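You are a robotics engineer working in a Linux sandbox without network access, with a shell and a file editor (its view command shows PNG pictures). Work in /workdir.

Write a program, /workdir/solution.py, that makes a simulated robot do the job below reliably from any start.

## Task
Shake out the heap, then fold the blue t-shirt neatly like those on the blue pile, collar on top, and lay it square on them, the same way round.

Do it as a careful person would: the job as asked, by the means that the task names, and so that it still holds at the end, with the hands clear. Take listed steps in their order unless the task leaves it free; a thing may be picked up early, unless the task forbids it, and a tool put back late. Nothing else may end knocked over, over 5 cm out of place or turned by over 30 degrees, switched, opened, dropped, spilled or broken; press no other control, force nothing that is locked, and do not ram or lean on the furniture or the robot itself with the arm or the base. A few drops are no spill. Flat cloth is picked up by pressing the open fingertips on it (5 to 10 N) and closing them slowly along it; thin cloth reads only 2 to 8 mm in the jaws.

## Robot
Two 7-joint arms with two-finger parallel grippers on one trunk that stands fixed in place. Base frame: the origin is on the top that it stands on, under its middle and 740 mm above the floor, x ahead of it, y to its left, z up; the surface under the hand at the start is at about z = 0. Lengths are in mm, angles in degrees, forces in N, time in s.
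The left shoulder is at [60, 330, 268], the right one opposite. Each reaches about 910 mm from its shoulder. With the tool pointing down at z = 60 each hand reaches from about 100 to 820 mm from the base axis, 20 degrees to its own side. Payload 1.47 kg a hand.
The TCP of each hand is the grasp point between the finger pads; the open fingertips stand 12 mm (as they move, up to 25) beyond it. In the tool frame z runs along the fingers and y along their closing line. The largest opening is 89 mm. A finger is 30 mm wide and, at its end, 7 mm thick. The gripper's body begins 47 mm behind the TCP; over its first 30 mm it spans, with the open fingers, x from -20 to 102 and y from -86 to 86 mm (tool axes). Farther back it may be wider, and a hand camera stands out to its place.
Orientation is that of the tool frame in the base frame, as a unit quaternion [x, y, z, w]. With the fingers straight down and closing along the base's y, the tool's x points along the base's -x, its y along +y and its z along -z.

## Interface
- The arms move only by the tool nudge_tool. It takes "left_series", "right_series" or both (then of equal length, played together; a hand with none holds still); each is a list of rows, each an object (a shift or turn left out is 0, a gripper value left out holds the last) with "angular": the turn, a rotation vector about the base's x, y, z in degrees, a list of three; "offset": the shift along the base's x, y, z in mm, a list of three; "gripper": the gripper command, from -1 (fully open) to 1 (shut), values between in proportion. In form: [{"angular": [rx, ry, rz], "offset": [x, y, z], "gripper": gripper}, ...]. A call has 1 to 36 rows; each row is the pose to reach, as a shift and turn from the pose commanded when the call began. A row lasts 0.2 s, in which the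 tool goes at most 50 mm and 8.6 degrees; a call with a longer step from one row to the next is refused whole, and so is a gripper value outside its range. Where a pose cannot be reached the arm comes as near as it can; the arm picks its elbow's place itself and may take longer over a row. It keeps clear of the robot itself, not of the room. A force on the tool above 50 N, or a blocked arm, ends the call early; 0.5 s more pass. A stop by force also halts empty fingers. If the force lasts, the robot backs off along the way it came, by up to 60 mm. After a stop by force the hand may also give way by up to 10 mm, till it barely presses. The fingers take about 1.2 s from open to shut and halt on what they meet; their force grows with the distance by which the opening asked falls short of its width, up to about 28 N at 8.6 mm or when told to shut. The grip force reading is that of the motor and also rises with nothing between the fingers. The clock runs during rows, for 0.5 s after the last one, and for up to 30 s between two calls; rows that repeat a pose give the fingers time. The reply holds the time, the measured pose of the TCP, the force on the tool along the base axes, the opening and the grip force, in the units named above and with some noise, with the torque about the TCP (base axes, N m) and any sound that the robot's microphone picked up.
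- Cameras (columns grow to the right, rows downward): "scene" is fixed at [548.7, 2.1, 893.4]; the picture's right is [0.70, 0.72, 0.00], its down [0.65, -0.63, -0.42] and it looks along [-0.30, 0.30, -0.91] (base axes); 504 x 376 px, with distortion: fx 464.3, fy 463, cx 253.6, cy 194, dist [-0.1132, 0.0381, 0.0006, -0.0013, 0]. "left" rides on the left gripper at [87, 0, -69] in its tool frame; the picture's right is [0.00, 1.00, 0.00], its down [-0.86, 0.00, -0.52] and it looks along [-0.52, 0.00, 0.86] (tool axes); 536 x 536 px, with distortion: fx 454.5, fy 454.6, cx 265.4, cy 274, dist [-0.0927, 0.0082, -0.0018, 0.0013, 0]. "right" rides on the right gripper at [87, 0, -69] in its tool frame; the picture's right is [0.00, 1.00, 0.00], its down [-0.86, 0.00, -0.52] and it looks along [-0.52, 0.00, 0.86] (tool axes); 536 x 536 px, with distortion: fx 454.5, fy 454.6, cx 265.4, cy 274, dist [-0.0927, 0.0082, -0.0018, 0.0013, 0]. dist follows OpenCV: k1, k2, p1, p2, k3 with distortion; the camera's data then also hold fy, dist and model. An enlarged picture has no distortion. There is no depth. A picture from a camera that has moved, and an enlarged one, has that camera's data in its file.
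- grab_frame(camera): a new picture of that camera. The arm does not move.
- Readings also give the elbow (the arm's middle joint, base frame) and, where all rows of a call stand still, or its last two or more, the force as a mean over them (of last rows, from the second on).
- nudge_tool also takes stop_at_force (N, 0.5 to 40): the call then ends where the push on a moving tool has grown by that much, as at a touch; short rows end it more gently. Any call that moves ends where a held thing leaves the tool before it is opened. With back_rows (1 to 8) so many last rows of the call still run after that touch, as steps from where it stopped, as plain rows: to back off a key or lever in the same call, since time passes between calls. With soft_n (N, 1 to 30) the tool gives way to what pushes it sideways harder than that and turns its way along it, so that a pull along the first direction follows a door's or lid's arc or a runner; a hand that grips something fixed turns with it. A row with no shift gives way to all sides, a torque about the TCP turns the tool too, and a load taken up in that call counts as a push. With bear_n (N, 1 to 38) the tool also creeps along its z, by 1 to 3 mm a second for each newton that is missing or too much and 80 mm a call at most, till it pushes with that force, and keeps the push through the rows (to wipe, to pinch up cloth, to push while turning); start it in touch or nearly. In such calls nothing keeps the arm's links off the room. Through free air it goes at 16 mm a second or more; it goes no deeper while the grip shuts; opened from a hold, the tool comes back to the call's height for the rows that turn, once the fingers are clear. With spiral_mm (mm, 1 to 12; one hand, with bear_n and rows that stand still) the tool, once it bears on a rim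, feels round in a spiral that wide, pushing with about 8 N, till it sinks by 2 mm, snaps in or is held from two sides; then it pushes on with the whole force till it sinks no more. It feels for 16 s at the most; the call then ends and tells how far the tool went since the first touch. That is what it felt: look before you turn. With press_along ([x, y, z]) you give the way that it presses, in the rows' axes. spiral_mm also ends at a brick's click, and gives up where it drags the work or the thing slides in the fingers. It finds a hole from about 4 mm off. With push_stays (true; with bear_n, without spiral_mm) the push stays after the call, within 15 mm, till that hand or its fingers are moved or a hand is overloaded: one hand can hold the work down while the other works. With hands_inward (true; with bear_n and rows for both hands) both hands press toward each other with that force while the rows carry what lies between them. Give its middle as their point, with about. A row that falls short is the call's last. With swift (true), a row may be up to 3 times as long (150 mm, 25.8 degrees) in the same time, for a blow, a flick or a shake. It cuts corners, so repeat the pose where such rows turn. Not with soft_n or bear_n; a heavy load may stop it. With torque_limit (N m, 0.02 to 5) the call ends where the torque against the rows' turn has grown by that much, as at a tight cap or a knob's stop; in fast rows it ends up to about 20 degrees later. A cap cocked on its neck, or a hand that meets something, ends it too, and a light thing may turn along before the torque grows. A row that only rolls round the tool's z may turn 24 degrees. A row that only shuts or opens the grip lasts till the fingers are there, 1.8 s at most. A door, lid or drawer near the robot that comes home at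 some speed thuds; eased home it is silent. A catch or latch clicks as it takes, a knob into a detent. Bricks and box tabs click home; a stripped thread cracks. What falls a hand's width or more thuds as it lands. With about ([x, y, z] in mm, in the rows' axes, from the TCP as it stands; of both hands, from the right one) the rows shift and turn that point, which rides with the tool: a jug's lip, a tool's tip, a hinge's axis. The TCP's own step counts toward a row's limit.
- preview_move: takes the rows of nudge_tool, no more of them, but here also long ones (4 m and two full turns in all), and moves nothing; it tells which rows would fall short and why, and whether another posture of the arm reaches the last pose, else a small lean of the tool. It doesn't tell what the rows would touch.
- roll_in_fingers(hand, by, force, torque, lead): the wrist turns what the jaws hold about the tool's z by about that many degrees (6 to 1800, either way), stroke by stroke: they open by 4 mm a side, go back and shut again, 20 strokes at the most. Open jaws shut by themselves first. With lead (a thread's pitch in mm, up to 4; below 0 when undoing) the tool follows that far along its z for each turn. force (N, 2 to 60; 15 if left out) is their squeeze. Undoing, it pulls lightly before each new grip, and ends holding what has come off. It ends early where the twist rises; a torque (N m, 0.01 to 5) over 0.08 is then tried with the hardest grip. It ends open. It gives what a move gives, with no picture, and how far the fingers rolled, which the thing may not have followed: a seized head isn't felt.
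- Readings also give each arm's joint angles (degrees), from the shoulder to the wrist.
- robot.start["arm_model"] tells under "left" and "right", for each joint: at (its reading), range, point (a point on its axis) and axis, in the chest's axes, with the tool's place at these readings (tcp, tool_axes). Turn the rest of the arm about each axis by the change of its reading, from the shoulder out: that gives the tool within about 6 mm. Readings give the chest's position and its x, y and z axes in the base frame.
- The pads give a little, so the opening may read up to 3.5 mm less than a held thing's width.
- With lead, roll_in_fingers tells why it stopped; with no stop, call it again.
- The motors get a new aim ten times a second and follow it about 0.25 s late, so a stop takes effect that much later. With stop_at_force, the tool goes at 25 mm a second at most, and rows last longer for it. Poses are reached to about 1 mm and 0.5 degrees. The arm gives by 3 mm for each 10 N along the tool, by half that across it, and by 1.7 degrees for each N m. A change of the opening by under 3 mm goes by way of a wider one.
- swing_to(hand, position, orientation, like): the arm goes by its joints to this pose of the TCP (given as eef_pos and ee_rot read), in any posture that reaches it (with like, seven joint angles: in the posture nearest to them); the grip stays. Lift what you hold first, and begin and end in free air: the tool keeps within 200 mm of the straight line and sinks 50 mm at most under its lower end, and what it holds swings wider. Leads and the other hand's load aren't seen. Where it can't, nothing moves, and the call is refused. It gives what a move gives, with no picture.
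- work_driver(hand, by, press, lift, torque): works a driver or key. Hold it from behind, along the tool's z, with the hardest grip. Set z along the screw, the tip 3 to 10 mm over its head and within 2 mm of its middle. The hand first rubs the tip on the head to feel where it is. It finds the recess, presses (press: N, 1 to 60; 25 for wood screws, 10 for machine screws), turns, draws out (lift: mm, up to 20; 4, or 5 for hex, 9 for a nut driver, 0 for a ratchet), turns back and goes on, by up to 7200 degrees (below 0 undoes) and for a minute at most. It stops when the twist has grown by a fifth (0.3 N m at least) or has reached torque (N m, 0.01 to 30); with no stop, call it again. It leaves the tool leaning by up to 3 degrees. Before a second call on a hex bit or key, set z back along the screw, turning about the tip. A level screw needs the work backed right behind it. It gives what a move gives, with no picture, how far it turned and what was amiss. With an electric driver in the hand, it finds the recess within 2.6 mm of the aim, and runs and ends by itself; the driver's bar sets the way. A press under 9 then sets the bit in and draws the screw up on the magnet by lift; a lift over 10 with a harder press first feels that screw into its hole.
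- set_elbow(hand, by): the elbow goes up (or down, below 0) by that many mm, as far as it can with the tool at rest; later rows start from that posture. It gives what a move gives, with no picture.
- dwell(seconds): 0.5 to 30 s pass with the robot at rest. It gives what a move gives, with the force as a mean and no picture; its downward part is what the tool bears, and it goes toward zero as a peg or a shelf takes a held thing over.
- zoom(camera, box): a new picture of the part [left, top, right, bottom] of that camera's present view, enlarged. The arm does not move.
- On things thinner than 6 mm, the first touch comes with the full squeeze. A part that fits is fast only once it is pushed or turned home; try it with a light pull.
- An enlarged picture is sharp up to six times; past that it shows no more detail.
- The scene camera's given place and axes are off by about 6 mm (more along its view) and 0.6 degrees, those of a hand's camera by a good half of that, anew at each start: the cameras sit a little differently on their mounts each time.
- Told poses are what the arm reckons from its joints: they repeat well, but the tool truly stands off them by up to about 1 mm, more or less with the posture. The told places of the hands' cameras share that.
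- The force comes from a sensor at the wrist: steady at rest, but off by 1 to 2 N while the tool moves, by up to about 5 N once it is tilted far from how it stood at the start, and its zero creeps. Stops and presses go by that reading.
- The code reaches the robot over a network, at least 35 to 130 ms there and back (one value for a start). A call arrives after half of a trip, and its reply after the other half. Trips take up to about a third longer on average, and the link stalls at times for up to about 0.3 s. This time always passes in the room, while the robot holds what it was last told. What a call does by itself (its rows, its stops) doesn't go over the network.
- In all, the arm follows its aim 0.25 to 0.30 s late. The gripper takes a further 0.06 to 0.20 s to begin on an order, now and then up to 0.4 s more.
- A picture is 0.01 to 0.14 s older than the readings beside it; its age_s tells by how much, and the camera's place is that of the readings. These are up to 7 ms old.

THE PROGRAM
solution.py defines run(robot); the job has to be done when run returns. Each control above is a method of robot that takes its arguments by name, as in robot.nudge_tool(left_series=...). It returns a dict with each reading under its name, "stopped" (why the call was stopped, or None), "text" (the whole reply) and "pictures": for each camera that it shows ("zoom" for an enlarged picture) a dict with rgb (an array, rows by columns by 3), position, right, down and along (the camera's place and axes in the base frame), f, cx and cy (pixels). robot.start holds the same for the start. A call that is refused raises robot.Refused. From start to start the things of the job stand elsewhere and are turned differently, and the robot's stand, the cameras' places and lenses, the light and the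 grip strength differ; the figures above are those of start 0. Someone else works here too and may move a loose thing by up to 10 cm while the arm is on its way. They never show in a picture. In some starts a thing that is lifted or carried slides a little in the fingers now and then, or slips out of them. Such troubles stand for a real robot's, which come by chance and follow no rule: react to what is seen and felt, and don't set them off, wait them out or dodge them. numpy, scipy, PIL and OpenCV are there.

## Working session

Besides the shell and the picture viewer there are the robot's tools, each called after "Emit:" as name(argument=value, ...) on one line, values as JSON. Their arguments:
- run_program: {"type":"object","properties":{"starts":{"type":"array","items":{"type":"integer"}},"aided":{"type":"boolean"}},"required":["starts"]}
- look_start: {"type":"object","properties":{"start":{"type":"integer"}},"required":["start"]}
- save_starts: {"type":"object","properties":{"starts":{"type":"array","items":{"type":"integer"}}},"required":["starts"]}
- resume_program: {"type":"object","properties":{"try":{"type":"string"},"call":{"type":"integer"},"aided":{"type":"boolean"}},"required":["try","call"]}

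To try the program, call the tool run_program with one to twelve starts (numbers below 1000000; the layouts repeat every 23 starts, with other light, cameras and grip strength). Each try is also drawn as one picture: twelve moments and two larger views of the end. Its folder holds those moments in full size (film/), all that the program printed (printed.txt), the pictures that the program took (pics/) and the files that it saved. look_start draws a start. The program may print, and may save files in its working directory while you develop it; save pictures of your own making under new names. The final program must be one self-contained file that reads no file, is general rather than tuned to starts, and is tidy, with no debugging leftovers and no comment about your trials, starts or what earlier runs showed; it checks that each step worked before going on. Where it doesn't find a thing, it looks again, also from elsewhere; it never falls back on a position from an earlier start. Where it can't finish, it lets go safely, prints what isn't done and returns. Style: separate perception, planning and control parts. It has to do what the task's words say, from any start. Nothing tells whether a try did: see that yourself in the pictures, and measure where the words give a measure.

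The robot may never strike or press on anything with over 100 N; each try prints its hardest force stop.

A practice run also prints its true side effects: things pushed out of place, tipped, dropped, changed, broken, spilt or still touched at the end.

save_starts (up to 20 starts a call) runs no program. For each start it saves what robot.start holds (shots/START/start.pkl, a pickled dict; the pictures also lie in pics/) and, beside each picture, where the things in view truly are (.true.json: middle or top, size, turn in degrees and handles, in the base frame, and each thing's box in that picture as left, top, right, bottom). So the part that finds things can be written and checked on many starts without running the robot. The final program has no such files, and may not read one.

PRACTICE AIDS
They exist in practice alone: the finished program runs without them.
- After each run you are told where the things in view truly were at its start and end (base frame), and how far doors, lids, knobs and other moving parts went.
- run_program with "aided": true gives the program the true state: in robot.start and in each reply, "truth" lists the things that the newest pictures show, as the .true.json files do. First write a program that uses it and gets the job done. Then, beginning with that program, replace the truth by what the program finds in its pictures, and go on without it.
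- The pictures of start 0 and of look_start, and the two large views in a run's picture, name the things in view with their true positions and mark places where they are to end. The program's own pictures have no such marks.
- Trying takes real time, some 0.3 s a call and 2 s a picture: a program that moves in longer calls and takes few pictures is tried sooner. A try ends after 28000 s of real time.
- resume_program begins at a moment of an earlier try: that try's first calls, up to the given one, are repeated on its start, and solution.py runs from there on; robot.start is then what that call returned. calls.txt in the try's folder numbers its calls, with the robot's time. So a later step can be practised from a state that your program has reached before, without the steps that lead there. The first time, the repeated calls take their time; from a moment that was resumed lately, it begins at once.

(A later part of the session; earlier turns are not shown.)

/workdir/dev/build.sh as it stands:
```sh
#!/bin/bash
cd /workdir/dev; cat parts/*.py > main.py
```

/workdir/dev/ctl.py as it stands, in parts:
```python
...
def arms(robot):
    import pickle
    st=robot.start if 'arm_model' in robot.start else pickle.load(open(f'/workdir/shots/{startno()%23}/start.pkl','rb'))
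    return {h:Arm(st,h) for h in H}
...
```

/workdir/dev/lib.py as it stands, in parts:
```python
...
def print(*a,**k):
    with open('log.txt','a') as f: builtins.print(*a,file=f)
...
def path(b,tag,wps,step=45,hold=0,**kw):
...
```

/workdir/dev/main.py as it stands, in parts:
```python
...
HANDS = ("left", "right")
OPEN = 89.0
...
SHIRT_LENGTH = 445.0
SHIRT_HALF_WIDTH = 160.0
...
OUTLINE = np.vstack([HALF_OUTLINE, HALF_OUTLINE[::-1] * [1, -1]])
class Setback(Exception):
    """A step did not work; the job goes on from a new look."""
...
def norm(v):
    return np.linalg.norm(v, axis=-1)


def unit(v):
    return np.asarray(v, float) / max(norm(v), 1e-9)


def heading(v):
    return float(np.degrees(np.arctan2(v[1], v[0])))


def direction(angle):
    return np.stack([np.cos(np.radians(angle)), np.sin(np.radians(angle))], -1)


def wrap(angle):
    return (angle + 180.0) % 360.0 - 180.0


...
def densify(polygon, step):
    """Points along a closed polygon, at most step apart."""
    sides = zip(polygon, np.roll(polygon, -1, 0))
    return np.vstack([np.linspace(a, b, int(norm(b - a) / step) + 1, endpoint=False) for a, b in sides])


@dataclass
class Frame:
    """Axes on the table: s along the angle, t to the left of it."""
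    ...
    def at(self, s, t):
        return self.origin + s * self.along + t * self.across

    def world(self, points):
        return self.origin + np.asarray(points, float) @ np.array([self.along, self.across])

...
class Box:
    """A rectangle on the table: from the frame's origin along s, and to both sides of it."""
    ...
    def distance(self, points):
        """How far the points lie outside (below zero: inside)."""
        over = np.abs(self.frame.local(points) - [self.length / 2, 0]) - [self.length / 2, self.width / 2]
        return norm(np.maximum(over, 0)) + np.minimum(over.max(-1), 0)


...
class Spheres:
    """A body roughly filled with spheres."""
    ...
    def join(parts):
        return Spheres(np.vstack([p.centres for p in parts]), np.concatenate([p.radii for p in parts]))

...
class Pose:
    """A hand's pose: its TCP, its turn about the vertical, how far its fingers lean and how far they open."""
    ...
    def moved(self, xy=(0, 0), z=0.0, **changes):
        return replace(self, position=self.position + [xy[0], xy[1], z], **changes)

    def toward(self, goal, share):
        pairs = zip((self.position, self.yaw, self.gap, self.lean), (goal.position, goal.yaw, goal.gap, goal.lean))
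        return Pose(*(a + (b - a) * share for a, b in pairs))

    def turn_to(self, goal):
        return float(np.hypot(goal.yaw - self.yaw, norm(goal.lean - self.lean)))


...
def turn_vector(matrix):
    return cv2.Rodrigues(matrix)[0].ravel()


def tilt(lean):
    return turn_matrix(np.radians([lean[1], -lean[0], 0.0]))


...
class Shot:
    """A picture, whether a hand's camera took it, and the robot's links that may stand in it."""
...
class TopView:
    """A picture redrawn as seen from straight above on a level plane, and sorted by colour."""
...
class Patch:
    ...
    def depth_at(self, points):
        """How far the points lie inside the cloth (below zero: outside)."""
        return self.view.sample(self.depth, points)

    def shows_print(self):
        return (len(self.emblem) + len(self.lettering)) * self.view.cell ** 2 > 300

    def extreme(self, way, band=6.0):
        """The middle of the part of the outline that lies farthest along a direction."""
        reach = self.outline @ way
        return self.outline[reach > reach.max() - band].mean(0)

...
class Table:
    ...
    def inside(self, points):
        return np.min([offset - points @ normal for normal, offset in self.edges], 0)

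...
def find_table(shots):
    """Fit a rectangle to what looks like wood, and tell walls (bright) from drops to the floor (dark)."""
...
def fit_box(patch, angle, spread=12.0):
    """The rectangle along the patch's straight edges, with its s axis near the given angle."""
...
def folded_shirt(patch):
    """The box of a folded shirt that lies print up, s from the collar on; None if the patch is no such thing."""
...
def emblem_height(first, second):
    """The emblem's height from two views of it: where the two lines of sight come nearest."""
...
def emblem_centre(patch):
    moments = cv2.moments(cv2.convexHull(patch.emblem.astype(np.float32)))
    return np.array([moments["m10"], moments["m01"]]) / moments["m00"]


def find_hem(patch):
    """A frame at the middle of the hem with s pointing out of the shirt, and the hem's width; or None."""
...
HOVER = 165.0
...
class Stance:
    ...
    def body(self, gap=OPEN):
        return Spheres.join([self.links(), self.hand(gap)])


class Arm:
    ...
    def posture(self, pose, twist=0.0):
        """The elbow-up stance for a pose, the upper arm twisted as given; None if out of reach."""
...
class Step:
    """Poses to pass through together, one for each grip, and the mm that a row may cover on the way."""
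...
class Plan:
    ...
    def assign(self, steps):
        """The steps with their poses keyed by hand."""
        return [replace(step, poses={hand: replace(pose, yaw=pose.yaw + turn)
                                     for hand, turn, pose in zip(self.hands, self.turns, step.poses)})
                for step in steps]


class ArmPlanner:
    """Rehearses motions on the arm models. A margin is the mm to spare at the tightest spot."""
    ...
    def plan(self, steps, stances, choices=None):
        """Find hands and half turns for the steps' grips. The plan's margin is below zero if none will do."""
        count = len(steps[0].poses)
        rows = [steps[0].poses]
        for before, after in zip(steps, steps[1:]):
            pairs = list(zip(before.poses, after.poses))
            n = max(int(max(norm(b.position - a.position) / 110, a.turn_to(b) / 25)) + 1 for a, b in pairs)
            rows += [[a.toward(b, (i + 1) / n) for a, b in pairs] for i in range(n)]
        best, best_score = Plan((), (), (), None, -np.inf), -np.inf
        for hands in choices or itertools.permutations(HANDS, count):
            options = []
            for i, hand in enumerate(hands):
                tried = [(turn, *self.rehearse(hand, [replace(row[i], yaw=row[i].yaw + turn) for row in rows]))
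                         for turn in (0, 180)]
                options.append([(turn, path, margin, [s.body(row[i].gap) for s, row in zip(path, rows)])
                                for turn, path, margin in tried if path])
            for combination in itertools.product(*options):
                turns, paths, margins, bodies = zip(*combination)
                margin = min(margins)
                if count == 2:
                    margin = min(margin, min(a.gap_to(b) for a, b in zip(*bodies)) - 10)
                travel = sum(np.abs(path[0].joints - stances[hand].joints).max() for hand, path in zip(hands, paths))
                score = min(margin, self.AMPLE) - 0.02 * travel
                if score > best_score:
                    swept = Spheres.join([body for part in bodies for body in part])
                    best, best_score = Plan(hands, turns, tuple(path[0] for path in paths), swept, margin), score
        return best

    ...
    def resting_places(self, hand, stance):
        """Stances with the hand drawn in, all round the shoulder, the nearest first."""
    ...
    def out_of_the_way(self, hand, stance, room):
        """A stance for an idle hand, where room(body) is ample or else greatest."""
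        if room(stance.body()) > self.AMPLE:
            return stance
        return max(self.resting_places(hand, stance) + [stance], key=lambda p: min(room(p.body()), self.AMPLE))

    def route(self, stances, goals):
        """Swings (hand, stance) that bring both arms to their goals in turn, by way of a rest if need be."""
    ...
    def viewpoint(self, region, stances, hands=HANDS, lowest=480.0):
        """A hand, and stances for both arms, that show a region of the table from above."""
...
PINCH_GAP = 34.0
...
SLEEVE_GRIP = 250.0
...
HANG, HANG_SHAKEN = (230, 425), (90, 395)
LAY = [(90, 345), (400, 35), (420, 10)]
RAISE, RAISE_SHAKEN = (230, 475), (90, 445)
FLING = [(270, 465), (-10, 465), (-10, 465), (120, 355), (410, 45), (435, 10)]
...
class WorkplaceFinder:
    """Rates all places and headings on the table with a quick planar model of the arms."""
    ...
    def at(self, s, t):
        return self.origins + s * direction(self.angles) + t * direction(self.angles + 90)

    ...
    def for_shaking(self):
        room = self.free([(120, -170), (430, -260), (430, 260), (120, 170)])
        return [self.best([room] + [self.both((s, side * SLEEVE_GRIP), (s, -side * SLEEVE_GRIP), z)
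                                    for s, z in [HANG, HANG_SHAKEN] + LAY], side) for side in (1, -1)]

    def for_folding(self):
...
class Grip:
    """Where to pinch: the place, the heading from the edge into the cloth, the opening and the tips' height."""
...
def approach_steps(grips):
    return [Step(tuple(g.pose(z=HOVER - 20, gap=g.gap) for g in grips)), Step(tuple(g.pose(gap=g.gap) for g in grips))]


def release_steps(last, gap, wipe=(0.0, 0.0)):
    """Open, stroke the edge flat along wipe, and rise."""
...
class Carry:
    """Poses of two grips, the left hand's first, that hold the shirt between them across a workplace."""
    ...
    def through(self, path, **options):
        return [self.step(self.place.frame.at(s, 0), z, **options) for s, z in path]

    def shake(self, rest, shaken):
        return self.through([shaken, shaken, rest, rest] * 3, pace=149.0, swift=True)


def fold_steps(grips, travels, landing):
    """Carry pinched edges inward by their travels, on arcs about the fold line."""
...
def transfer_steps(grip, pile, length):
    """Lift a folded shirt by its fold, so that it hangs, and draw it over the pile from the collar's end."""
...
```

```bash
cd /workdir/dev/parts; sed -i 's/for a, b in zip(\*bodies)) - 10)/for a, b in zip(*bodies)) - 15)/' c_arms.py
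cat >> b_perception.py <<'EOF'
def differs(patch, view, xy):
    """Whether a new view shows the cloth round a place otherwise than the patch has it."""
    depth = patch.depth_at(view.xy)
    wood = view.seen & (np.abs(view.warmth) < 0.15) & (view.brightness > 0.5)
    changed = (norm(view.xy - xy) < 60) & ((view.blue & (depth < -16)) | (wood & (depth > 16)))
    return changed.sum() * view.cell ** 2 > 500


def track_shirt(patch, frame, open_sides):
    """Follow the shirt's frame while its sides are being folded; gives the frame and the misfit."""
    model = []
    for side in (1, -1):
        parts = [np.linspace((4, 10), (0, 50), 4), np.linspace((0, 50), (12, 73), 3)]
        if side in open_sides:
            parts += [np.linspace((20, 89), (42, 131), 4), np.linspace((220, SHIRT_HALF_WIDTH), (400, SHIRT_HALF_WIDTH), 10)]
        model.append(np.vstack(parts) * [1, side])
    model = np.vstack(model)
    fit = optimize.least_squares(lambda x: patch.depth_at(Frame(frame.origin + x[:2], frame.angle + x[2]).world(model)),
                                 np.zeros(3), loss="soft_l1", f_scale=4.0, x_scale=[1, 1, 0.3], diff_step=1e-3)
    return Frame(frame.origin + fit.x[:2], frame.angle + fit.x[2]), float(np.abs(fit.fun).mean())


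EOF
python3 - <<'EOF'
p='b_perception.py'; s=open(p).read()
old=s[s.index("@dataclass\nclass SpreadShirt"):s.index("def differs")]
s=s.replace(old,'')
old=s[s.index("def track_shirt"):]
new='''def fit_shirt(patch, guess, open_sides=(1, -1)):
    """Fit the shirt's neck, and the shoulders and seams of its open sides; gives its frame and the misfit."""
    neck = np.vstack([np.linspace((4, 10), (0, 50), 4), np.linspace((4, 58), (12, 73), 2)])
    flank = np.vstack([np.linspace((20, 89), (42, 131), 4),
                       np.linspace((220, SHIRT_HALF_WIDTH), (390, SHIRT_HALF_WIDTH), 10)])
    model = np.vstack([neck, neck * [1, -1]] + [flank * [1, side] for side in open_sides])
    fit = optimize.least_squares(lambda x: patch.depth_at(Frame(x[:2] - 1000, x[2] - 1000).world(model)),
                                 np.r_[guess.origin, guess.angle] + 1000, loss="soft_l1", f_scale=4.0,
                                 x_scale=[1, 1, 0.3], diff_step=3e-4)
    return Frame(fit.x[:2] - 1000, fit.x[2] - 1000), float(np.abs(fit.fun).mean())


def sleeve_share(patch, frame, side):
    """How much of a sleeve lies out beside the body."""
    flat = sum(cv2.pointPolygonTest(OUTLINE.astype(np.float32), (s, t), False) > 0
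               for s in range(2, 260, 4) for t in range(172, 260, 4))
    s, t = (frame.local(patch.points) * [1, side]).T
    return ((t > 170) & (s < 260)).sum() * patch.view.cell ** 2 / (16 * flat)


def edge_along(patch, start, way, span=14.0):
    """How far the cloth reaches from a point along a heading, over a finger's width."""
    ahead, aside = Frame(start, way).local(patch.outline).T
    near = (np.abs(aside) < span) & (ahead > 0)
    return float(np.percentile(ahead[near], 70)) if near.any() else 0.0


'''
s=s.replace(old,new)
open(p,'w').write(s)
EOF
cat > e_control.py <<'EOF'
# ---------------------------------------------------------------------------------------------------
# Control
# ---------------------------------------------------------------------------------------------------

class Hands:
    """Moves the arms and checks that they did as they were told."""

    HOLDING = 1.0
    FIRM = 2.1

    def __init__(self, robot, planner):
        self.robot, self.planner = robot, planner
        self.reading = robot.start
        self.gaps = {hand: self.opening(hand) for hand in HANDS}

    def opening(self, hand):
        return self.reading[hand + "_finger_gap"]

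    def stances(self):
        return {hand: self.planner.arms[hand].stance(np.array(self.reading[hand + "_joint angles"])) for hand in HANDS}

    def pose(self, hand, near_yaw=0.0):
        axes = Rotation.from_quat(self.reading[hand + "_ee_rot"]).as_matrix()
        lean = np.degrees(np.arccos(np.clip(-axes[2, 2], -1, 1))) * unit(axes[:2, 2])
        yaw = heading(-tilt(lean).T @ axes[:, 0])
        return Pose(np.array(self.reading[hand + "_eef_pos"]), near_yaw + wrap(yaw - near_yaw), self.gaps[hand], lean)

    def shot(self, camera, picture=None):
        picture = picture or self.robot.grab_frame(camera=camera)["pictures"][camera]
        links = Spheres.join([stance.links() if hand == camera else stance.body(self.gaps[hand])
                              for hand, stance in self.stances().items()])
        return Shot(picture, camera in HANDS, Spheres(links.centres, links.radii + 5))

    def _call(self, control, **arguments):
        try:
            self.reading = control(**arguments)
        except self.robot.Refused as refusal:
            raise Setback(f"the robot refused a move: {refusal}") from refusal

    def follow(self, steps, **options):
        """Pass through steps whose poses are keyed by hand. Cloth that slips out does not end the motion."""
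        for swift, group in itertools.groupby(steps, lambda step: step.swift):
            group = list(group)
            poses, rows = {hand: self.pose(hand, pose.yaw) for hand, pose in group[0].poses.items()}, []
            for step in group:
                n = max([step.least_rows] + [int(np.ceil(max(norm(goal.position - poses[hand].position) / step.pace,
                                                             poses[hand].turn_to(goal) / 8.0)))
                                             for hand, goal in step.poses.items()])
                rows += [{hand: poses[hand].toward(goal, (i + 1) / n) for hand, goal in step.poses.items()}
                         for i in range(n)]
                poses = step.poses
            for first in range(0, len(rows), 36):
                self._send(rows[first:first + 36], **options, **({"swift": True} if swift else {}))
                if self.reading["stopped"] and "stop_at_force" in options:
                    return
                if self.reading["stopped"]:
                    raise Setback(self.reading["stopped"])
                for hand, goal in rows[first:first + 36][-1].items():
                    if norm(goal.position - self.pose(hand).position) > 14:
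                        raise Setback(f"the {hand} hand fell short of its goal")

    def _send(self, rows, **options):
        series = {}
        for hand in rows[0]:
            start = self.pose(hand, rows[0][hand].yaw)
            series[hand + "_series"] = [{
                "offset": (row[hand].position - start.position).tolist(),
                "angular": np.degrees(turn_vector(row[hand].axes @ start.axes.T)).tolist(),
                "gripper": float(np.clip(1 - 2 * row[hand].gap / OPEN, -1, 1))} for row in rows]
        self._call(self.robot.nudge_tool, **series, **options)
        self.gaps.update({hand: pose.gap for hand, pose in rows[-1].items()})

    def set_gaps(self, gaps):
        poses = {hand: self.pose(hand).moved(gap=gap) for hand, gap in gaps.items() if abs(gap - self.gaps[hand]) > 3}
        if poses:
            self.follow([Step(poses)])

    def rise(self):
        low = {hand: self.pose(hand) for hand in HANDS if self.pose(hand).position[2] < HOVER - 20}
        if low:
            self.follow([Step({hand: pose.moved(z=HOVER - pose.position[2]) for hand, pose in low.items()})])

    def swing(self, hand, goal):
        """Go to a stance by the joints, in pieces short enough for the tool to keep near a straight line."""
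        arm, start = self.planner.arms[hand], self.stances()[hand]
        middle = arm.stance((start.joints + goal.joints) / 2)
        for stance in [middle] * int(norm(middle.tcp - (start.tcp + goal.tcp) / 2) > 130) + [goal]:
            self._call(self.robot.swing_to, hand=hand, position=stance.tcp.tolist(), like=stance.joints.tolist(),
                       orientation=Rotation.from_matrix(stance.axes).as_quat().tolist())
            if self.reading["stopped"] or norm(self.pose(hand).position - stance.tcp) > 14:
                raise Setback(f"the {hand} arm did not finish its swing")

    def travel(self, goals):
        """Bring the arms to stances; a hand without one stays."""
        self.rise()
        stances = self.stances()
        goals = {hand: goals[hand] if hand in goals and np.abs(goals[hand].joints - now.joints).max() > 1 else now
                 for hand, now in stances.items()}
        for hand, goal in self.planner.route(stances, goals):
            self.swing(hand, goal)

    def pinch(self, hands):
        """Press the open fingertips on the cloth and shut them slowly along it."""
        series = {}
        for hand in hands:
            grips = np.linspace(1 - 2 * self.gaps[hand] / OPEN, 1, 6)[[0, 0, 1, 2, 3, 4, 5, 5, 5]]
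            series[hand + "_series"] = [{"gripper": float(grip), "angular": [0, 0, 0.3 * (i % 2)]}
                                        for i, grip in enumerate(grips)]
            self.gaps[hand] = 0.0
        self._call(self.robot.nudge_tool, bear_n=6, **series)

    def take(self, down, inward):
        """Go down to poses keyed by hand and pinch; a hand with a poor hold tries again farther in."""
        for attempt in range(3):
            if attempt:
                self.follow([Step({hand: self.pose(hand, pose.yaw).moved(z=4, gap=pose.gap) for hand, pose in down.items()},
                                  least_rows=2),
                             Step({hand: pose.moved(z=25) for hand, pose in down.items()})])
                down = {hand: pose.moved(7 * direction(inward[hand])) for hand, pose in down.items()}
            self.follow([Step(down)])
            self.pinch(down)
            print("pinch", {hand: self.opening(hand) for hand in down})
            down = {hand: pose for hand, pose in down.items() if self.opening(hand) < self.FIRM}
            if not down:
                return
        if any(self.opening(hand) < self.HOLDING for hand in down):
            raise Setback("the fingers got no hold of the cloth")

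    def check_hold(self, hands):
        if any(self.opening(hand) < self.HOLDING for hand in hands):
            raise Setback("the cloth slipped out of the fingers")


EOF
cat > f_job.py <<'EOF'
# ---------------------------------------------------------------------------------------------------
# The job
# ---------------------------------------------------------------------------------------------------

class Job:
    """Each stage looks at the shirt, does one thing to it and names the stage that comes next."""

    ROUNDS = 40

    def __init__(self, robot):
        self.robot = robot
        self.planner = ArmPlanner(robot.start)
        self.hands = Hands(robot, self.planner)
        self.pile = self.region = self.patch = self.frame = self.workplaces = None
        self.shakes = self.flings = 0
        self.open_sides = ()

    def run(self):
        stage = self.survey
        for _ in range(self.ROUNDS):
            try:
                stage = stage()
            except Setback as setback:
                print(f"Setback: {setback}")
                self.let_go()
            if stage is None:
                return True
        return False

    # Looking

    def view(self, region, height=0.0, cell=2.0, **options):
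        hand, goals = self.planner.viewpoint(region, self.hands.stances(), **options)
        self.hands.travel(goals)
        self.hands.set_gaps({hand: OPEN})
        half = np.ptp(region, axis=0).max() / 2 + 110
        return hand, TopView(self.hands.shot(hand), (region.min(0) + region.max(0)) / 2, half, height, cell)

    def look_round(self):
        """Pictures all round, for which only the wrists turn."""
        shots = [self.hands.shot(camera) for camera in ("scene",) + HANDS]
        for hand in HANDS:
            arm, joints = self.planner.arms[hand], self.hands.stances()[hand].joints
            rolls = sorted(wrap(joints[6] + np.array([120.0, 240.0])).clip(-165, 165), key=lambda r: abs(r - joints[6]))
            for roll in rolls:
                self.hands.swing(hand, arm.stance(np.r_[joints[:6], roll]))
                shots.append(self.hands.shot(hand))
        return shots

    def cloth_in(self, view, with_pile=False):
        allowed = self.planner.table.inside(view.xy) > -20
        if self.pile is not None and not with_pile:
            on_top = view.xy + (view.camera[:2] - view.xy) * (self.pile.height - view.height) / (view.camera[2] - view.height)
            allowed &= (self.pile.distance(view.xy) > 18) & (self.pile.distance(on_top) > 18)
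        return view.patches(allowed)

    def survey(self):
        shots = self.look_round()
        self.planner.table = find_table(shots)
        print("table", [(round(heading(n)), round(o)) for n, o in self.planner.table.edges], len(self.planner.table.walls))
        patches = [p for shot in shots for p in self.cloth_in(TopView(shot, (400, 100), 650, 30.0, 2.5))]
        piles = [box for box in map(folded_shirt, patches) if box is not None]
        if not piles:
            piles = [Box(Frame(p.emblem.mean(0) - [110, 0], 0), 220, 220, 30.0)
                     for p in sorted(patches, key=lambda p: -len(p.emblem))[:1] if len(p.emblem) > 100]
        if not piles:
            self.look_elsewhere()
            raise Setback("the pile is not in sight")
        self.pile = piles[0]
        self.measure_pile(with_height=True)
        self.region = self.search(shots)
        return self.spread

    def look_elsewhere(self):
        stances = self.hands.stances()
        for hand in HANDS:
            places = self.planner.resting_places(hand, stances[hand])
            self.hands.travel({hand: places[min(len(places) - 1, 6)]} if places else {})

    def search(self, shots):
        """The region of the largest piece of cloth, other than the pile, that the shots show."""
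        patches = [p for shot in shots for p in self.cloth_in(TopView(shot, (400, 100), 650, 10.0, 4.0))]
        if not patches:
            self.look_elsewhere()
            raise Setback("the shirt is not in sight")
        return surroundings(max(patches, key=lambda p: p.area * (1.0 if p.whole else 0.5)).outline, 35)

    def measure_pile(self, with_height=False):
        for margin in (45, 130):
            hand, view = self.view(densify(self.pile.corners(margin), 50), self.pile.height, 1.5)
            found = [p for p in self.cloth_in(view, with_pile=True) if p.whole and folded_shirt(p)]
            if found:
                break
        else:
            raise Setback("the pile is not where it was")
        patch = min(found, key=lambda p: norm(p.centre - self.pile.centre))
        if with_height:
            patch = self.at_true_height(hand, patch)
        self.pile, self.workplaces = folded_shirt(patch), None
        print("pile", self.pile.centre.round(), round(self.pile.frame.angle, 1), round(self.pile.length), round(self.pile.width), round(self.pile.height))

    def at_true_height(self, hand, patch):
        """The pile's patch redrawn at its own height, which a second view from beside the first gives."""
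        def redrawn(shot, height):
            found = self.cloth_in(TopView(shot, patch.centre, 220, height, 1.5), with_pile=True)
            found = [p for p in found if folded_shirt(p)]
            if not found:
                raise Setback("the pile could not be measured")
            return min(found, key=lambda p: norm(p.centre - patch.centre))

        pose, arm = self.hands.pose(hand), self.planner.arms[hand]
        beside = [arm.posture(pose.moved(110 * direction(pose.yaw + turn))) for turn in (0, 60, -60, 120, -120)]
        self.hands.travel({hand: max((s for s in beside if s is not None),
                                     key=lambda s: min(self.planner.margin(hand, s), self.planner.AMPLE))})
        height = emblem_height(patch, redrawn(self.hands.shot(hand), patch.view.height))
        return redrawn(patch.view.shot, height)

    def shirt(self):
        """The shirt as it lies now."""
        for attempt in range(4):
            if self.patch is not None:
                break
            if self.region is None:
                self.region = self.search(self.look_round())
            patches = self.cloth_in(self.view(self.region, 4.0)[1])
            if not patches:
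                self.region = None
            elif patches[0].whole or attempt == 3:
                self.patch, self.region = patches[0], surroundings(patches[0].outline, 35)
            else:
                self.region = surroundings(patches[0].outline, 60)
        if self.patch is None:
            raise Setback("the shirt is not in sight")
        return self.patch

    def places(self):
        if self.workplaces is None:
            finder = WorkplaceFinder(self.planner, self.pile)
            self.workplaces = {"shake": finder.for_shaking(), "fold": finder.for_folding()}
        return self.workplaces

    # Handling

    def best_of(self, options):
        """Of (grips, steps, hands, extra) options, the first that can be done with ease, else the easiest."""
        best = None
        for grips, steps, choices, extra in options:
            plan = self.planner.plan(approach_steps(grips) + steps, self.hands.stances(), choices)
            print("  plan", plan.hands, plan.turns, round(max(plan.margin, -999)))
            if plan.margin > -8 and (best is None or plan.margin > best[1].margin):
                best = grips, plan, extra
            if plan.margin > 5:
                break
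        return best

    def grasp(self, grips, plan):
        """Bring the hands over the grips, see that the cloth is still there, and pinch it."""
        patch, self.patch = self.patch, None
        goals = dict(zip(plan.hands, plan.stances))
        for idle in set(HANDS) - set(plan.hands):
            goals[idle] = self.planner.out_of_the_way(idle, self.hands.stances()[idle], plan.swept.gap_to)
        self.hands.set_gaps({hand: grip.gap for hand, grip in zip(plan.hands, grips)})
        self.hands.travel(goals)
        for hand, grip in zip(plan.hands, grips):
            if differs(patch, TopView(self.hands.shot(hand), grip.xy, 70, patch.view.height), grip.xy):
                self.region = surroundings(patch.outline, 100)
                raise Setback("the cloth has been moved")
        self.hands.take(plan.assign(approach_steps(grips))[1].poses,
                        {hand: grip.inward for hand, grip in zip(plan.hands, grips)})

    def let_go(self):
        """Lower what the hands hold, open them and lift them clear."""
        self.patch = None
        shut = [hand for hand in HANDS if self.hands.gaps[hand] < 10]
        poses = {hand: self.hands.pose(hand) for hand in shut if self.hands.opening(hand) > Hands.HOLDING}
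        try:
            if poses:
                floor = {hand: 45 + self.pile.height * (self.pile.distance(p.position[:2]) < 40) for hand, p in poses.items()}
                self.region = None
                self.hands.follow([Step({hand: p.moved(z=min(0.0, floor[hand] - p.position[2])) for hand, p in poses.items()})])
        except Setback as setback:
            print(f"Setback: {setback}")
        try:
            self.hands.set_gaps({hand: PINCH_GAP for hand in shut})
            self.hands.rise()
        except Setback as setback:
            print(f"Setback: {setback}")

    # Spreading

    def spread(self):
        patch = self.shirt()
        hem = find_hem(patch) if self.shakes else None
        print("spread: area", round(patch.area / 1000), "hem", hem and round(hem[1]), "print", patch.shows_print())
        if hem is None:
            self.shake_out(patch)
        elif not patch.shows_print() and self.lies_flat(patch, hem[0]):
            self.open_sides = (1, -1)
            return self.fold_side
        else:
            self.fling(patch, *hem)
        return self.spread

    def lies_flat(self, patch, hem):
        length = -hem.local(patch.outline)[:, 0].min()
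        self.frame, misfit = fit_shirt(patch, Frame(hem.at(-length, 0), hem.angle))
        sleeves = [sleeve_share(patch, self.frame, side) for side in (1, -1)]
        print("  flat? length", round(length), "misfit", round(misfit, 1), "sleeves", np.round(sleeves, 2), self.frame)
        return misfit < 4.5 and length > SHIRT_LENGTH - 45 and min(sleeves) > max(0.45, 0.95 - 0.12 * self.flings)

    def shake_out(self, patch):
        """Take the cloth by its two ends, draw it taut, shake it and lay it down."""
        axis = np.linalg.eigh(np.cov(patch.points.T))[1][:, 1]
        ends = [Grip(patch.extreme(sign * axis, 12), heading(-sign * axis)) for sign in (1, -1)]
        slack = 60.0 if patch.area < 45000 else 0.0

        def options():
            for place in sorted(self.places()["shake"], key=lambda p: -p.margin):
                for grips in (ends, ends[::-1]):
                    carry = Carry(grips, place)
                    lift = [carry.step(carry.middle, 125, 0.0)]
                    carry.half = SLEEVE_GRIP
                    yield grips, lift + carry.through([HANG, HANG_SHAKEN] + LAY), [HANDS], place

        found = self.best_of(options())
        if found is None:
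            return self.drag(ends)
        grips, plan, place = found
        self.grasp(grips, plan)
        carry = Carry(grips, place)
        lift = [carry.step(carry.middle, 125, 0.0)]
        carry.half = min(carry.half + slack, SLEEVE_GRIP)
        self.hands.follow(plan.assign(lift + carry.through([HANG])))
        self.hands.check_hold(HANDS)
        carry.half = SLEEVE_GRIP + 20
        self.hands.follow(plan.assign(carry.through([HANG], pace=20.0)), stop_at_force=3)
        carry.half = min(SLEEVE_GRIP + 5, norm(self.hands.pose("left").position - self.hands.pose("right").position) / 2)
        lay = carry.through(LAY)
        self.hands.follow(plan.assign(carry.shake(HANG, HANG_SHAKEN) + lay))
        self.hands.follow(plan.assign(release_steps(lay[-1], 30.0)))
        self.shakes += 1
        self.region = place.frame.world(densify(np.array([(90, -190), (460, -300), (460, 300), (90, 190)]), 50))

    def drag(self, ends):
        """Draw the end of the cloth that is nearer to the workplace toward it."""
        middle = max(self.places()["shake"], key=lambda p: p.margin).frame.at(230, 0)
        centre = self.patch.centre

        def options():
            for grip in sorted(ends, key=lambda g: norm(g.xy - middle)):
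                way = unit(middle - centre) * np.clip(norm(middle - centre) - 60, 80, 220)
                steps = [Step((grip.pose(z=40),)), Step((grip.pose(grip.xy + way, 30),)), Step((grip.pose(grip.xy + way, 12),))]
                yield [grip], steps, None, (steps, way)

        found = self.best_of(options())
        if found is None:
            raise Setback("the cloth is out of reach")
        grips, plan, (steps, way) = found
        outline = self.patch.outline
        self.grasp(grips, plan)
        self.hands.follow(plan.assign(steps))
        self.hands.follow(plan.assign(release_steps(steps[-1], 30.0)))
        self.region = surroundings(np.vstack([outline, outline + way]), 35)

    def fling(self, patch, hem, width):
        """Take the hem by its corners, shake the shirt and throw it out on its front."""
        corners = {}
        for side in (1, -1):
            t = side * (width / 2 - 18)
            corners[side] = Grip(hem.at(edge_along(patch, hem.at(-60, t), hem.angle) - 60 - 8, t), hem.angle + 180)
        flip = -1 if patch.shows_print() else 1

        def options():
            for place in sorted(self.places()["fold"], key=lambda p: -p.margin):
                grips = [corners[flip * place.left_side], corners[-flip * place.left_side]]
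                carry = Carry(grips, place)
                lift = [carry.step(carry.middle, 60, 0.0), carry.step(place.frame.at(RAISE[0], 0), 225, 0.5)] + carry.through([RAISE])
                throw = carry.shake(RAISE, RAISE_SHAKEN) + carry.through(FLING, pace=140.0, swift=True)
                yield grips, lift + carry.through([RAISE_SHAKEN] + FLING), [HANDS], (place, lift, throw, carry)

        found = self.best_of(options())
        if found is None:
            return self.shake_out(patch)
        grips, plan, (place, lift, throw, carry) = found
        self.grasp(grips, plan)
        self.hands.follow(plan.assign(lift))
        self.hands.check_hold(HANDS)
        self.hands.follow(plan.assign(carry.shake(RAISE, RAISE_SHAKEN)))
        self.hands.follow(plan.assign(carry.through(FLING, pace=140.0, swift=True)))
        self.hands.follow(plan.assign(release_steps(throw[-1], 30.0)))
        self.flings += 1
        self.region = surroundings(place.frame.world(OUTLINE), 35)

    # Folding

    def fold_line(self, s):
        """Where a side's fold is to lie: a little narrower toward the hem, so that half stays hidden."""
        return self.pile.width / 2 + 3 - 9 * np.clip(s / self.pile.length - 1, 0, 1)

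    def fold_side(self):
        patch = self.shirt()
        self.frame, misfit = fit_shirt(patch, self.frame, self.open_sides)
        print("side: misfit", round(misfit, 1), self.frame)
        if misfit > 8 or patch.shows_print():
            return self.spread
        side, frame = self.open_sides[0], self.frame
        inward = frame.angle - 90 * side
        deep = frame.local(patch.view.xy[patch.depth > 11]) * [1, side]
        upper = deep[deep[:, 0] < 230]
        cuff = upper[upper[:, 1] > upper[:, 1].max() - 8].mean(0)
        s = edge_along(patch, frame.at(300, side * 130), frame.angle) + 300 - 25
        corner = (s, edge_along(patch, frame.at(s, 0), inward + 180) - 10)
        grips = [Grip(frame.at(s, side * t), inward) for s, t in (cuff, corner)]
        steps = fold_steps(grips, [2 * (t - self.fold_line(s) + 4) - 22 for s, t in (cuff, corner)], 12.0)
        release = release_steps(steps[-1], 20.0, 20 * direction(inward))
        print("  cuff", np.round(cuff), "corner", np.round(corner))
        found = self.best_of([(grips, steps + release, None, None)])
        if found is None:
            raise Setback("the side is out of reach")
        self.grasp(grips, found[1])
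        self.hands.follow(found[1].assign(steps))
        self.hands.follow(found[1].assign(release))
        self.open_sides = self.open_sides[1:]
        return self.fold_side if self.open_sides else self.fold_half

    def fold_half(self):
        patch = self.shirt()
        strip = fit_box(patch, self.frame.angle)
        frame = self.frame = strip.frame
        print("half: strip", round(strip.length), round(strip.width), "out", round(strip.distance(patch.outline).max()),
              [(s, round(edge_along(patch, frame.at(s, 0), frame.angle + 90)), round(edge_along(patch, frame.at(s, 0), frame.angle - 90))) for s in (60, 130, 200, 300, 400)])
        length = self.pile.length + 6

        def options():
            for t, lean in ((70, 0), (74, 6), (74, 12)):
                ends = [300 + edge_along(patch, frame.at(300, side * (t - 8)), frame.angle) - 8 for side in (1, -1)]
                grips = [Grip(frame.at(s, side * t), frame.angle + 180, z=7.0, lean=-side * lean * frame.across)
                         for s, side in zip(ends, (1, -1))]
                steps = fold_steps(grips, [2 * (s - length) - 60 for s in ends], 24.0)
                release = release_steps(steps[-1], 20.0, -15 * frame.along)
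                yield grips, steps + release, None, (steps, release)

        found = self.best_of(options())
        if found is None:
            raise Setback("the hem is out of reach")
        grips, plan, (steps, release) = found
        print("  grips", [frame.local(g.xy).round() for g in grips])
        self.grasp(grips, plan)
        self.hands.follow(plan.assign(steps))
        self.hands.follow(plan.assign(release))
        self.region = densify(Box(frame, length, strip.width).corners(50), 50)
        return self.transfer

    def transfer(self):
        self.measure_pile()
        patch = self.shirt()
        bundle = fit_box(patch, self.frame.angle)
        print("transfer: bundle", round(bundle.length), round(bundle.width), "out", round(bundle.distance(patch.outline).max()), bundle.frame)
        grip = Grip(bundle.frame.at(bundle.length - 14, 0), bundle.frame.angle + 180, gap=44.0, z=9.0)
        lift, lay = transfer_steps(grip, self.pile, bundle.length)
        release = release_steps(lay[-1], 35.0)
        found = self.best_of([([grip], lift + lay + release, None, None)])
        if found is None:
            raise Setback("the pile is out of reach")
        plan = found[1]
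        self.grasp([grip], plan)
        self.hands.follow(plan.assign(lift + lay[:3]))
        self.hands.check_hold(plan.hands)
        self.hands.follow(plan.assign(lay[3:]))
        self.hands.follow(plan.assign(release))
        return self.inspect

    def inspect(self):
        view = self.view(densify(self.pile.corners(45), 50), self.pile.height + 18, 1.5)[1]
        patch = self.cloth_in(view, with_pile=True)[0]
        box = fit_box(patch, self.pile.frame.angle)
        local = self.pile.frame.local(patch.outline)
        print("inspect: box", round(box.length), round(box.width), round(box.frame.angle - self.pile.frame.angle, 1),
              "s", local[:, 0].min().round(), (local[:, 0].max() - self.pile.length).round(),
              "t", (local[:, 1].min() + self.pile.width / 2).round(), (local[:, 1].max() - self.pile.width / 2).round(),
              "emblem", len(patch.emblem) and self.pile.frame.local(emblem_centre(patch)).round())
        return None


def run(robot):
    if not Job(robot).run():
        print("Not done: the shirt does not lie neatly folded on the pile.")
EOF
python3 - <<'EOF'
p='a_head.py'; s=open(p).read()
s=s.replace('''@dataclass
class Frame:''','''def surroundings(points, margin):
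    """Points round the convex hull of the given ones, a margin away from it."""
    grown = (points[:, None] + margin * direction(np.arange(0, 360, 45))).reshape(-1, 2).astype(np.float32)
    return densify(cv2.approxPolyDP(cv2.convexHull(grown), 5, True)[:, 0].astype(float), 50)


@dataclass
class Frame:''')
open(p,'w').write(s)
EOF
cd /workdir; dev/build.sh; cat > solution.py <<'EOF'
import sys; sys.path.insert(0,'/workdir/dev')
from devrun import run
EOF
cat > dev/devrun.py <<'EOF'
import os,time,builtins,traceback,shutil,numpy as np
shutil.copy('/workdir/dev/main.py','main_used.py')
import main
T0=time.time()
def log(*a):
    with open('log.txt','a') as f: builtins.print(*a,file=f)
main.print=lambda *a:log('>>',*a)
def runno(): return int(os.getcwd().split('/')[-1].split('_')[0])
def startno(): return int(os.getcwd().split('start')[-1].split('_')[0])
class Proxy:
    def __init__(s,r): s.r=r; s.start=r.start; s.Refused=r.Refused; s.n=0; s.seen=None; s.tr(r.start)
    def tr(s,l):
        for t in l.get('truth',[]) or []:
            if t['name']=='blue t-shirt':
                k={k:v for k,v in t.items() if k not in('name','box')}
                if k!=s.seen: log('   T',k); s.seen=k
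            elif t['name']=='folded blue t-shirt' and t['centre'][2]>25:
                k=(t['centre'],t['yaw'])
                if k!=getattr(s,'pile',None) if 'pile' in s.__dict__ else True: log('   P',k); s.pile=k
    def __getattr__(s,name):
        f=getattr(s.r,name)
        def call(**kw):
            s.n+=1
            try: l=f(**kw)
            except s.r.Refused as e: log(f'#{s.n} {name} REFUSED {e}'); raise
            if name=='grab_frame': log(f'#{s.n} [{time.time()-T0:.0f}] look',kw['camera']); s.tr(l); return l
            extra=[x[:200] for x in l['text'].split('\n') if not any(x.startswith(k) for k in('hardest','stops so','left_','right_','time','chest','left joints','right joints'))]
            rows=len(kw.get('left_series') or kw.get('right_series') or [])
            st=' '.join(f"{h[0]}{[int(x) for x in l[h+'_eef_pos']]} g{l[h+'_finger_gap']} F{np.linalg.norm(l[h+'_wrist_force']):.0f}" for h in('left','right'))
            j=''
            if name=='swing_to': j=f" {kw['hand'][0]} dq{np.abs(np.array(l[kw['hand']+'_joint angles'])-kw['like']).max():.0f} {[int(x) for x in l[kw['hand']+'_joint angles']]}"
            if extra: j+=f" J{l['left_joint angles']}{l['right_joint angles']}"
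            log(f"#{s.n} [{time.time()-T0:.0f}] t={l['time']} {name[:5]} {rows or ''} {[k for k in kw if k in('swift','bear_n','stop_at_force')] or ''} {st}{j} {extra or ''}")
            return l
        return call
def run(robot):
    try:
        import variant; variant.apply(main,runno(),startno(),log)
        main.run(Proxy(robot))
    except variant.Stop: pass
    except Exception: log(traceback.format_exc()); builtins.print(traceback.format_exc()[-300:])
EOF
cat > dev/variant.py <<'EOF'
class Stop(BaseException): pass
def apply(m,run,start,log):
    def grasp(self,grips,plan):
        patch=self.patch; goals=dict(zip(plan.hands,plan.stances))
        self.hands.set_gaps({h:g.gap for h,g in zip(plan.hands,grips)}); self.hands.travel(goals)
        for hand, grip in zip(plan.hands, grips):
            log('differs',m.differs(patch, m.TopView(self.hands.shot(hand), grip.xy, 70, patch.view.height), grip.xy))
        raise Stop
    m.Job.grasp=grasp; m.Job.ROUNDS=4
EOF
python3 -c "
import sys; sys.path.insert(0,'dev'); import main"
```

```text
(no output)
```

Emit:
run_program(starts=[2300,2303,2305,2317], aided=true)

```text
start 2300: the program ran to its end; ended at 33 s after 22 calls; force stops 0; side effects: none; picture: runs/022_start2300/film.png
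truly, at the start (base frame, mm): blue t-shirt middle [545.0, 201.0, 36.0], its own corners (two of the hem, then the upper outer ends) [[483.0, 250.0, 2.0], [546.0, 214.0, 2.0], [526.0, 99.0, 1.0], [553.0, 300.0, 1.0]], the middle of its top edge [603.0, 140.0, 5.0], 19% lying open; folded blue t-shirt middle [306.0, 450.0, 31.0], turned -130.0 degrees; folded blue t-shirt middle [320.0, 446.0, 10.0], turned -133.0 degrees
truly, at the end (base frame, mm): blue t-shirt middle [545.0, 201.0, 36.0], its own corners (two of the hem, then the upper outer ends) [[483.0, 250.0, 2.0], [546.0, 214.0, 2.0], [526.0, 99.0, 1.0], [553.0, 300.0, 1.0]], the middle of its top edge [603.0, 140.0, 5.0], 19% lying open; folded blue t-shirt middle [306.0, 450.0, 31.0], turned -130.0 degrees; folded blue t-shirt middle [320.0, 446.0, 10.0], turned -133.0 degrees

start 2303: the program ran to its end; ended at 18 s after 15 calls; force stops 0; side effects: none; picture: runs/022_start2303/film.png
truly, at the start (base frame, mm): blue t-shirt middle [367.0, -374.0, 36.0], its own corners (two of the hem, then the upper outer ends) [[416.0, -312.0, 2.0], [380.0, -376.0, 2.0], [265.0, -356.0, 1.0], [466.0, -382.0, 1.0]], the middle of its top edge [307.0, -432.0, 5.0], 20% lying open
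truly, at the end (base frame, mm): blue t-shirt middle [367.0, -374.0, 36.0], its own corners (two of the hem, then the upper outer ends) [[416.0, -312.0, 2.0], [380.0, -376.0, 2.0], [265.0, -356.0, 1.0], [466.0, -382.0, 1.0]], the middle of its top edge [307.0, -432.0, 5.0], 20% lying open; folded blue t-shirt middle [624.0, -216.0, 31.0], turned 125.0 degrees; folded blue t-shirt middle [615.0, -221.0, 10.0], turned 122.0 degrees

start 2305: the program ran to its end; ended at 29 s after 20 calls; force stops 0; side effects: none; picture: runs/022_start2305/film.png
truly, at the start (base frame, mm): blue t-shirt middle [413.0, 454.0, 36.0], its own corners (two of the hem, then the upper outer ends) [[335.0, 468.0, 2.0], [408.0, 466.0, 2.0], [444.0, 355.0, 1.0], [373.0, 545.0, 1.0]], the middle of its top edge [492.0, 427.0, 5.0], 20% lying open; folded blue t-shirt middle [114.0, 545.0, 31.0], turned -79.0 degrees; folded blue t-shirt middle [125.0, 557.0, 10.0], turned -82.0 degrees
truly, at the end (base frame, mm): blue t-shirt middle [413.0, 454.0, 36.0], its own corners (two of the hem, then the upper outer ends) [[335.0, 468.0, 2.0], [408.0, 466.0, 2.0], [444.0, 355.0, 1.0], [373.0, 545.0, 1.0]], the middle of its top edge [492.0, 427.0, 5.0], 20% lying open; folded blue t-shirt middle [114.0, 545.0, 31.0], turned -79.0 degrees; folded blue t-shirt middle [125.0, 557.0, 10.0], turned -82.0 degrees

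start 2317: the program ran to its end; ended at 28 s after 20 calls; force stops 0; side effects: none; picture: runs/022_start2317/film.png
truly, at the start (base frame, mm): blue t-shirt middle [652.0, 343.0, 36.0], its own corners (two of the hem, then the upper outer ends) [[621.0, 416.0, 2.0], [659.0, 354.0, 2.0], [586.0, 263.0, 1.0], [707.0, 427.0, 1.0]], the middle of its top edge [673.0, 263.0, 5.0], 20% lying open; folded blue t-shirt middle [497.0, 608.0, 31.0], turned -150.0 degrees; folded blue t-shirt middle [504.0, 601.0, 10.0], turned -152.0 degrees
truly, at the end (base frame, mm): blue t-shirt middle [652.0, 343.0, 36.0], its own corners (two of the hem, then the upper outer ends) [[621.0, 416.0, 2.0], [659.0, 354.0, 2.0], [586.0, 263.0, 1.0], [707.0, 427.0, 1.0]], the middle of its top edge [673.0, 263.0, 5.0], 20% lying open; folded blue t-shirt middle [497.0, 608.0, 31.0], turned -150.0 degrees; folded blue t-shirt middle [504.0, 601.0, 10.0], turned -152.0 degrees
```

```bash
cd /workdir; for s in 2300 2303 2305 2317; do echo == $s; grep -v "   T " runs/022_start$s/log.txt | cut -c1-190; done
```

```text
== 2300
   P ([306.0, 450.0, 31.0], -130.0)
#1 [1] look scene
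#2 [2] look left
#3 [3] look right
#4 [5] t=3.4 swing   l[382, 370, 287] g88.7 F0 r[389, 37, 281] g88.7 F0 l dq2 [-56, -40, 37, 133, 23, 80, 29] 
#5 [6] look left
#6 [9] t=6.5 swing   l[382, 370, 287] g88.7 F0 r[389, 37, 281] g88.7 F0 l dq5 [-50, -37, 33, 134, 19, 79, -87] 
#7 [14] look left
#8 [17] t=9.7 swing   l[382, 370, 287] g88.7 F0 r[390, 37, 281] g88.7 F0 r dq1 [43, 3, 4, 104, 0, 72, -11] 
#9 [18] look right
#10 [20] t=12.8 swing   l[382, 370, 287] g88.7 F0 r[389, 37, 281] g88.7 F0 r dq1 [44, 2, 3, 105, 0, 72, 108] 
#11 [24] look right
>> table [(45, 750), (-135, 1500), (135, 252), (-45, 546)] 1
#12 [28] t=16.8 swing   l[274, 431, 375] g88.7 F1 r[389, 37, 281] g88.7 F0 l dq1 [-24, -75, 0, 151, 0, 72, 0] 
#13 [29] look left
#14 [31] t=18.9 swing   l[265, 321, 375] g88.7 F1 r[389, 37, 281] g88.7 F0 l dq1 [35, -74, 0, 148, -27, 90, 57] 
#15 [32] look left
>> pile [306. 454.] 140.1 217 178 41
#16 [35] t=21.7 swing   l[505, 208, 376] g88.7 F1 r[389, 36, 281] g88.7 F0 l dq0 [15, -26, 0, 129, 0, 45, 0] 
#17 [36] look left
>> spread: area 29 hem None print False
>>   plan ('left', 'right') (0, 0) 28
#18 [40] t=25.5 nudge 1  l[504, 208, 376] g33.7 F1 r[389, 37, 281] g34.0 F0 
#19 [41] t=27.1 swing   l[541, 321, 169] g33.7 F0 r[389, 37, 281] g34.0 F0 l dq6 [7, 6, -6, 119, 1, 54, 3] 
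#20 [45] t=32.7 swing   l[541, 320, 169] g33.7 F1 r[550, 91, 170] g34.0 F0 r dq1 [40, 38, 0, 72, 0, 69, -141] 
#21 [46] look left
differs False
#22 [47] look right
differs False
== 2303
#1 [1] look scene
#2 [2] look left
#3 [3] look right
#4 [5] t=3.3 swing   l[319, -27, 373] g88.8 F0 r[393, -505, 332] g88.8 F0 l dq0 [42, -6, 10, 100, 1, 86, -7] 
#5 [7] look left
#6 [10] t=6.5 swing   l[319, -27, 373] g88.8 F0 r[393, -505, 332] g88.8 F0 l dq8 [34, -7, 18, 100, 2, 86, 111] 
#7 [11] look left
#8 [13] t=9.6 swing   l[319, -27, 373] g88.8 F0 r[393, -505, 331] g88.8 F0 r dq3 [-58, -22, 25, 119, 9, 81, 23] 
#9 [14] look right
#10 [16] t=12.8 swing   l[319, -27, 373] g88.8 F0 r[392, -505, 332] g88.8 F0 r dq3 [-58, -22, 25, 119, 9, 81, -96] 
#11 [18] look right
>> table [(44, 456), (-136, 342), (134, 1494), (-45, 846)] 1
#12 [21] t=16.3 swing   l[319, -27, 373] g88.8 F0 r[616, -239, 375] g88.8 F1 r dq3 [0, -2, 2, 105, 23, 54, -48] 
#13 [23] look right
   P ([624.0, -216.0, 31.0], 125.0)
#14 [24] t=17.5 swing   l[319, -27, 373] g88.8 F0 r[637, -347, 375] g88.8 F1 r dq4 [-6, 3, -3, 97, 27, 61, -60] 
#15 [25] look right
>> pile [ 628. -217.] 35.5 217 178 34
>> Setback: the arms have no free way to the next step
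>> Setback: the arms have no free way to the next step
>> Setback: the arms have no free way to the next step
>> Not done: the shirt does not lie neatly folded on the pile.
== 2305
   P ([114.0, 545.0, 31.0], -79.0)
#1 [1] look scene
#2 [2] look left
#3 [3] look right
#4 [5] t=3.4 swing   l[385, 512, 281] g88.8 F0 r[462, 21, 283] g88.8 F0 l dq0 [-66, -24, 31, 128, 12, 73, 18] 
#5 [7] look left
#6 [10] t=6.6 swing   l[385, 512, 281] g88.8 F0 r[462, 21, 283] g88.8 F0 l dq3 [-63, -23, 29, 128, 11, 73, -100] 
#7 [12] look left
#8 [14] t=9.8 swing   l[385, 512, 281] g88.8 F0 r[461, 22, 282] g88.8 F0 r dq2 [34, 11, 7, 94, -1, 74, -17] 
#9 [16] look right
#10 [18] t=13.0 swing   l[385, 512, 281] g88.8 F0 r[461, 21, 283] g88.8 F0 r dq4 [36, 10, 4, 94, 0, 74, 101] 
#11 [20] look right
>> table [(1, 750), (-179, 48), (91, 744), (-89, 1500)] 1
#12 [24] t=16.1 swing   l[89, 510, 376] g88.8 F0 r[461, 21, 283] g88.8 F0 l dq6 [-122, -74, -1, 146, 29, 99, -71] 
#13 [25] look left
#14 [26] t=17.5 swing   l[-17, 539, 376] g88.8 F1 r[461, 22, 283] g88.8 F0 l dq7 [-139, -53, -3, 138, 28, 98, -93] 
#15 [27] look left
>> pile [116. 549.] -168.3 220 180 30
#16 [31] t=21.2 swing   l[373, 442, 375] g88.8 F0 r[461, 21, 283] g88.8 F1 l dq1 [-19, -53, 0, 145, 0, 56, 0] 
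#17 [32] look left
>> spread: area 28 hem None print False
>>   plan () () -999
>>   plan () () -999
>>   plan () () -999
>>   plan () () -999
>>   plan ('left',) (180,) 144
#18 [38] t=26.4 nudge 1  l[373, 443, 375] g34.0 F0 r[461, 21, 283] g88.8 F0 
#19 [40] t=29.0 swing   l[473, 362, 169] g34.0 F0 r[461, 21, 283] g88.8 F0 l dq1 [-5, -6, 0, 134, 0, 52, 26] 
#20 [41] look left
differs False
== 2317
   P ([497.0, 608.0, 31.0], -150.0)
#1 [1] look scene
#2 [2] look left
#3 [3] look right
#4 [5] t=3.5 swing   l[357, 531, 318] g88.8 F1 r[462, 6, 368] g88.8 F0 l dq2 [-44, -23, 8, 124, 3, 78, 22] 
#5 [7] look left
#6 [10] t=6.7 swing   l[357, 531, 317] g88.8 F0 r[462, 6, 368] g88.8 F1 l dq1 [-45, -23, 9, 124, 4, 78, -97] 
#7 [18] look left
#8 [20] t=10.0 swing   l[357, 531, 317] g88.8 F0 r[461, 6, 368] g88.8 F0 r dq0 [30, 10, 10, 81, -1, 88, -18] 
#9 [22] look right
#10 [24] t=13.2 swing   l[357, 531, 317] g88.8 F0 r[461, 6, 368] g88.8 F0 r dq1 [31, 10, 9, 81, -1, 88, 101] 
#11 [26] look right
>> table [(45, 948), (-135, 1500), (135, 252), (-45, 540)] 1
#12 [30] t=17.2 swing   l[462, 584, 376] g88.8 F0 r[461, 6, 368] g88.8 F0 l dq1 [-33, -23, 0, 127, 0, 44, 0] 
#13 [31] look left
#14 [32] t=18.7 swing   l[369, 526, 376] g88.8 F0 r[461, 6, 368] g88.8 F0 l dq0 [-32, -46, 0, 142, 0, 52, 0] 
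#15 [33] look left
>> pile [496. 606.] 120.5 217 178 35
#16 [35] t=21.7 swing   l[613, 342, 375] g88.8 F0 r[461, 6, 368] g88.8 F0 l dq1 [-2, -8, 1, 114, 0, 42, 0] 
#17 [37] look left
>> spread: area 28 hem None print False
>>   plan () () -999
>>   plan () () -999
>>   plan () () -999
>>   plan () () -999
>>   plan ('left',) (180,) 127
#18 [42] t=27.0 nudge 1  l[613, 341, 376] g34.0 F0 r[461, 6, 368] g88.8 F0 
#19 [43] t=28.3 swing   l[597, 243, 169] g34.0 F0 r[462, 6, 368] g88.8 F0 l dq1 [8, 17, 0, 104, 0, 58, -16] 
#20 [44] look left
differs False
```

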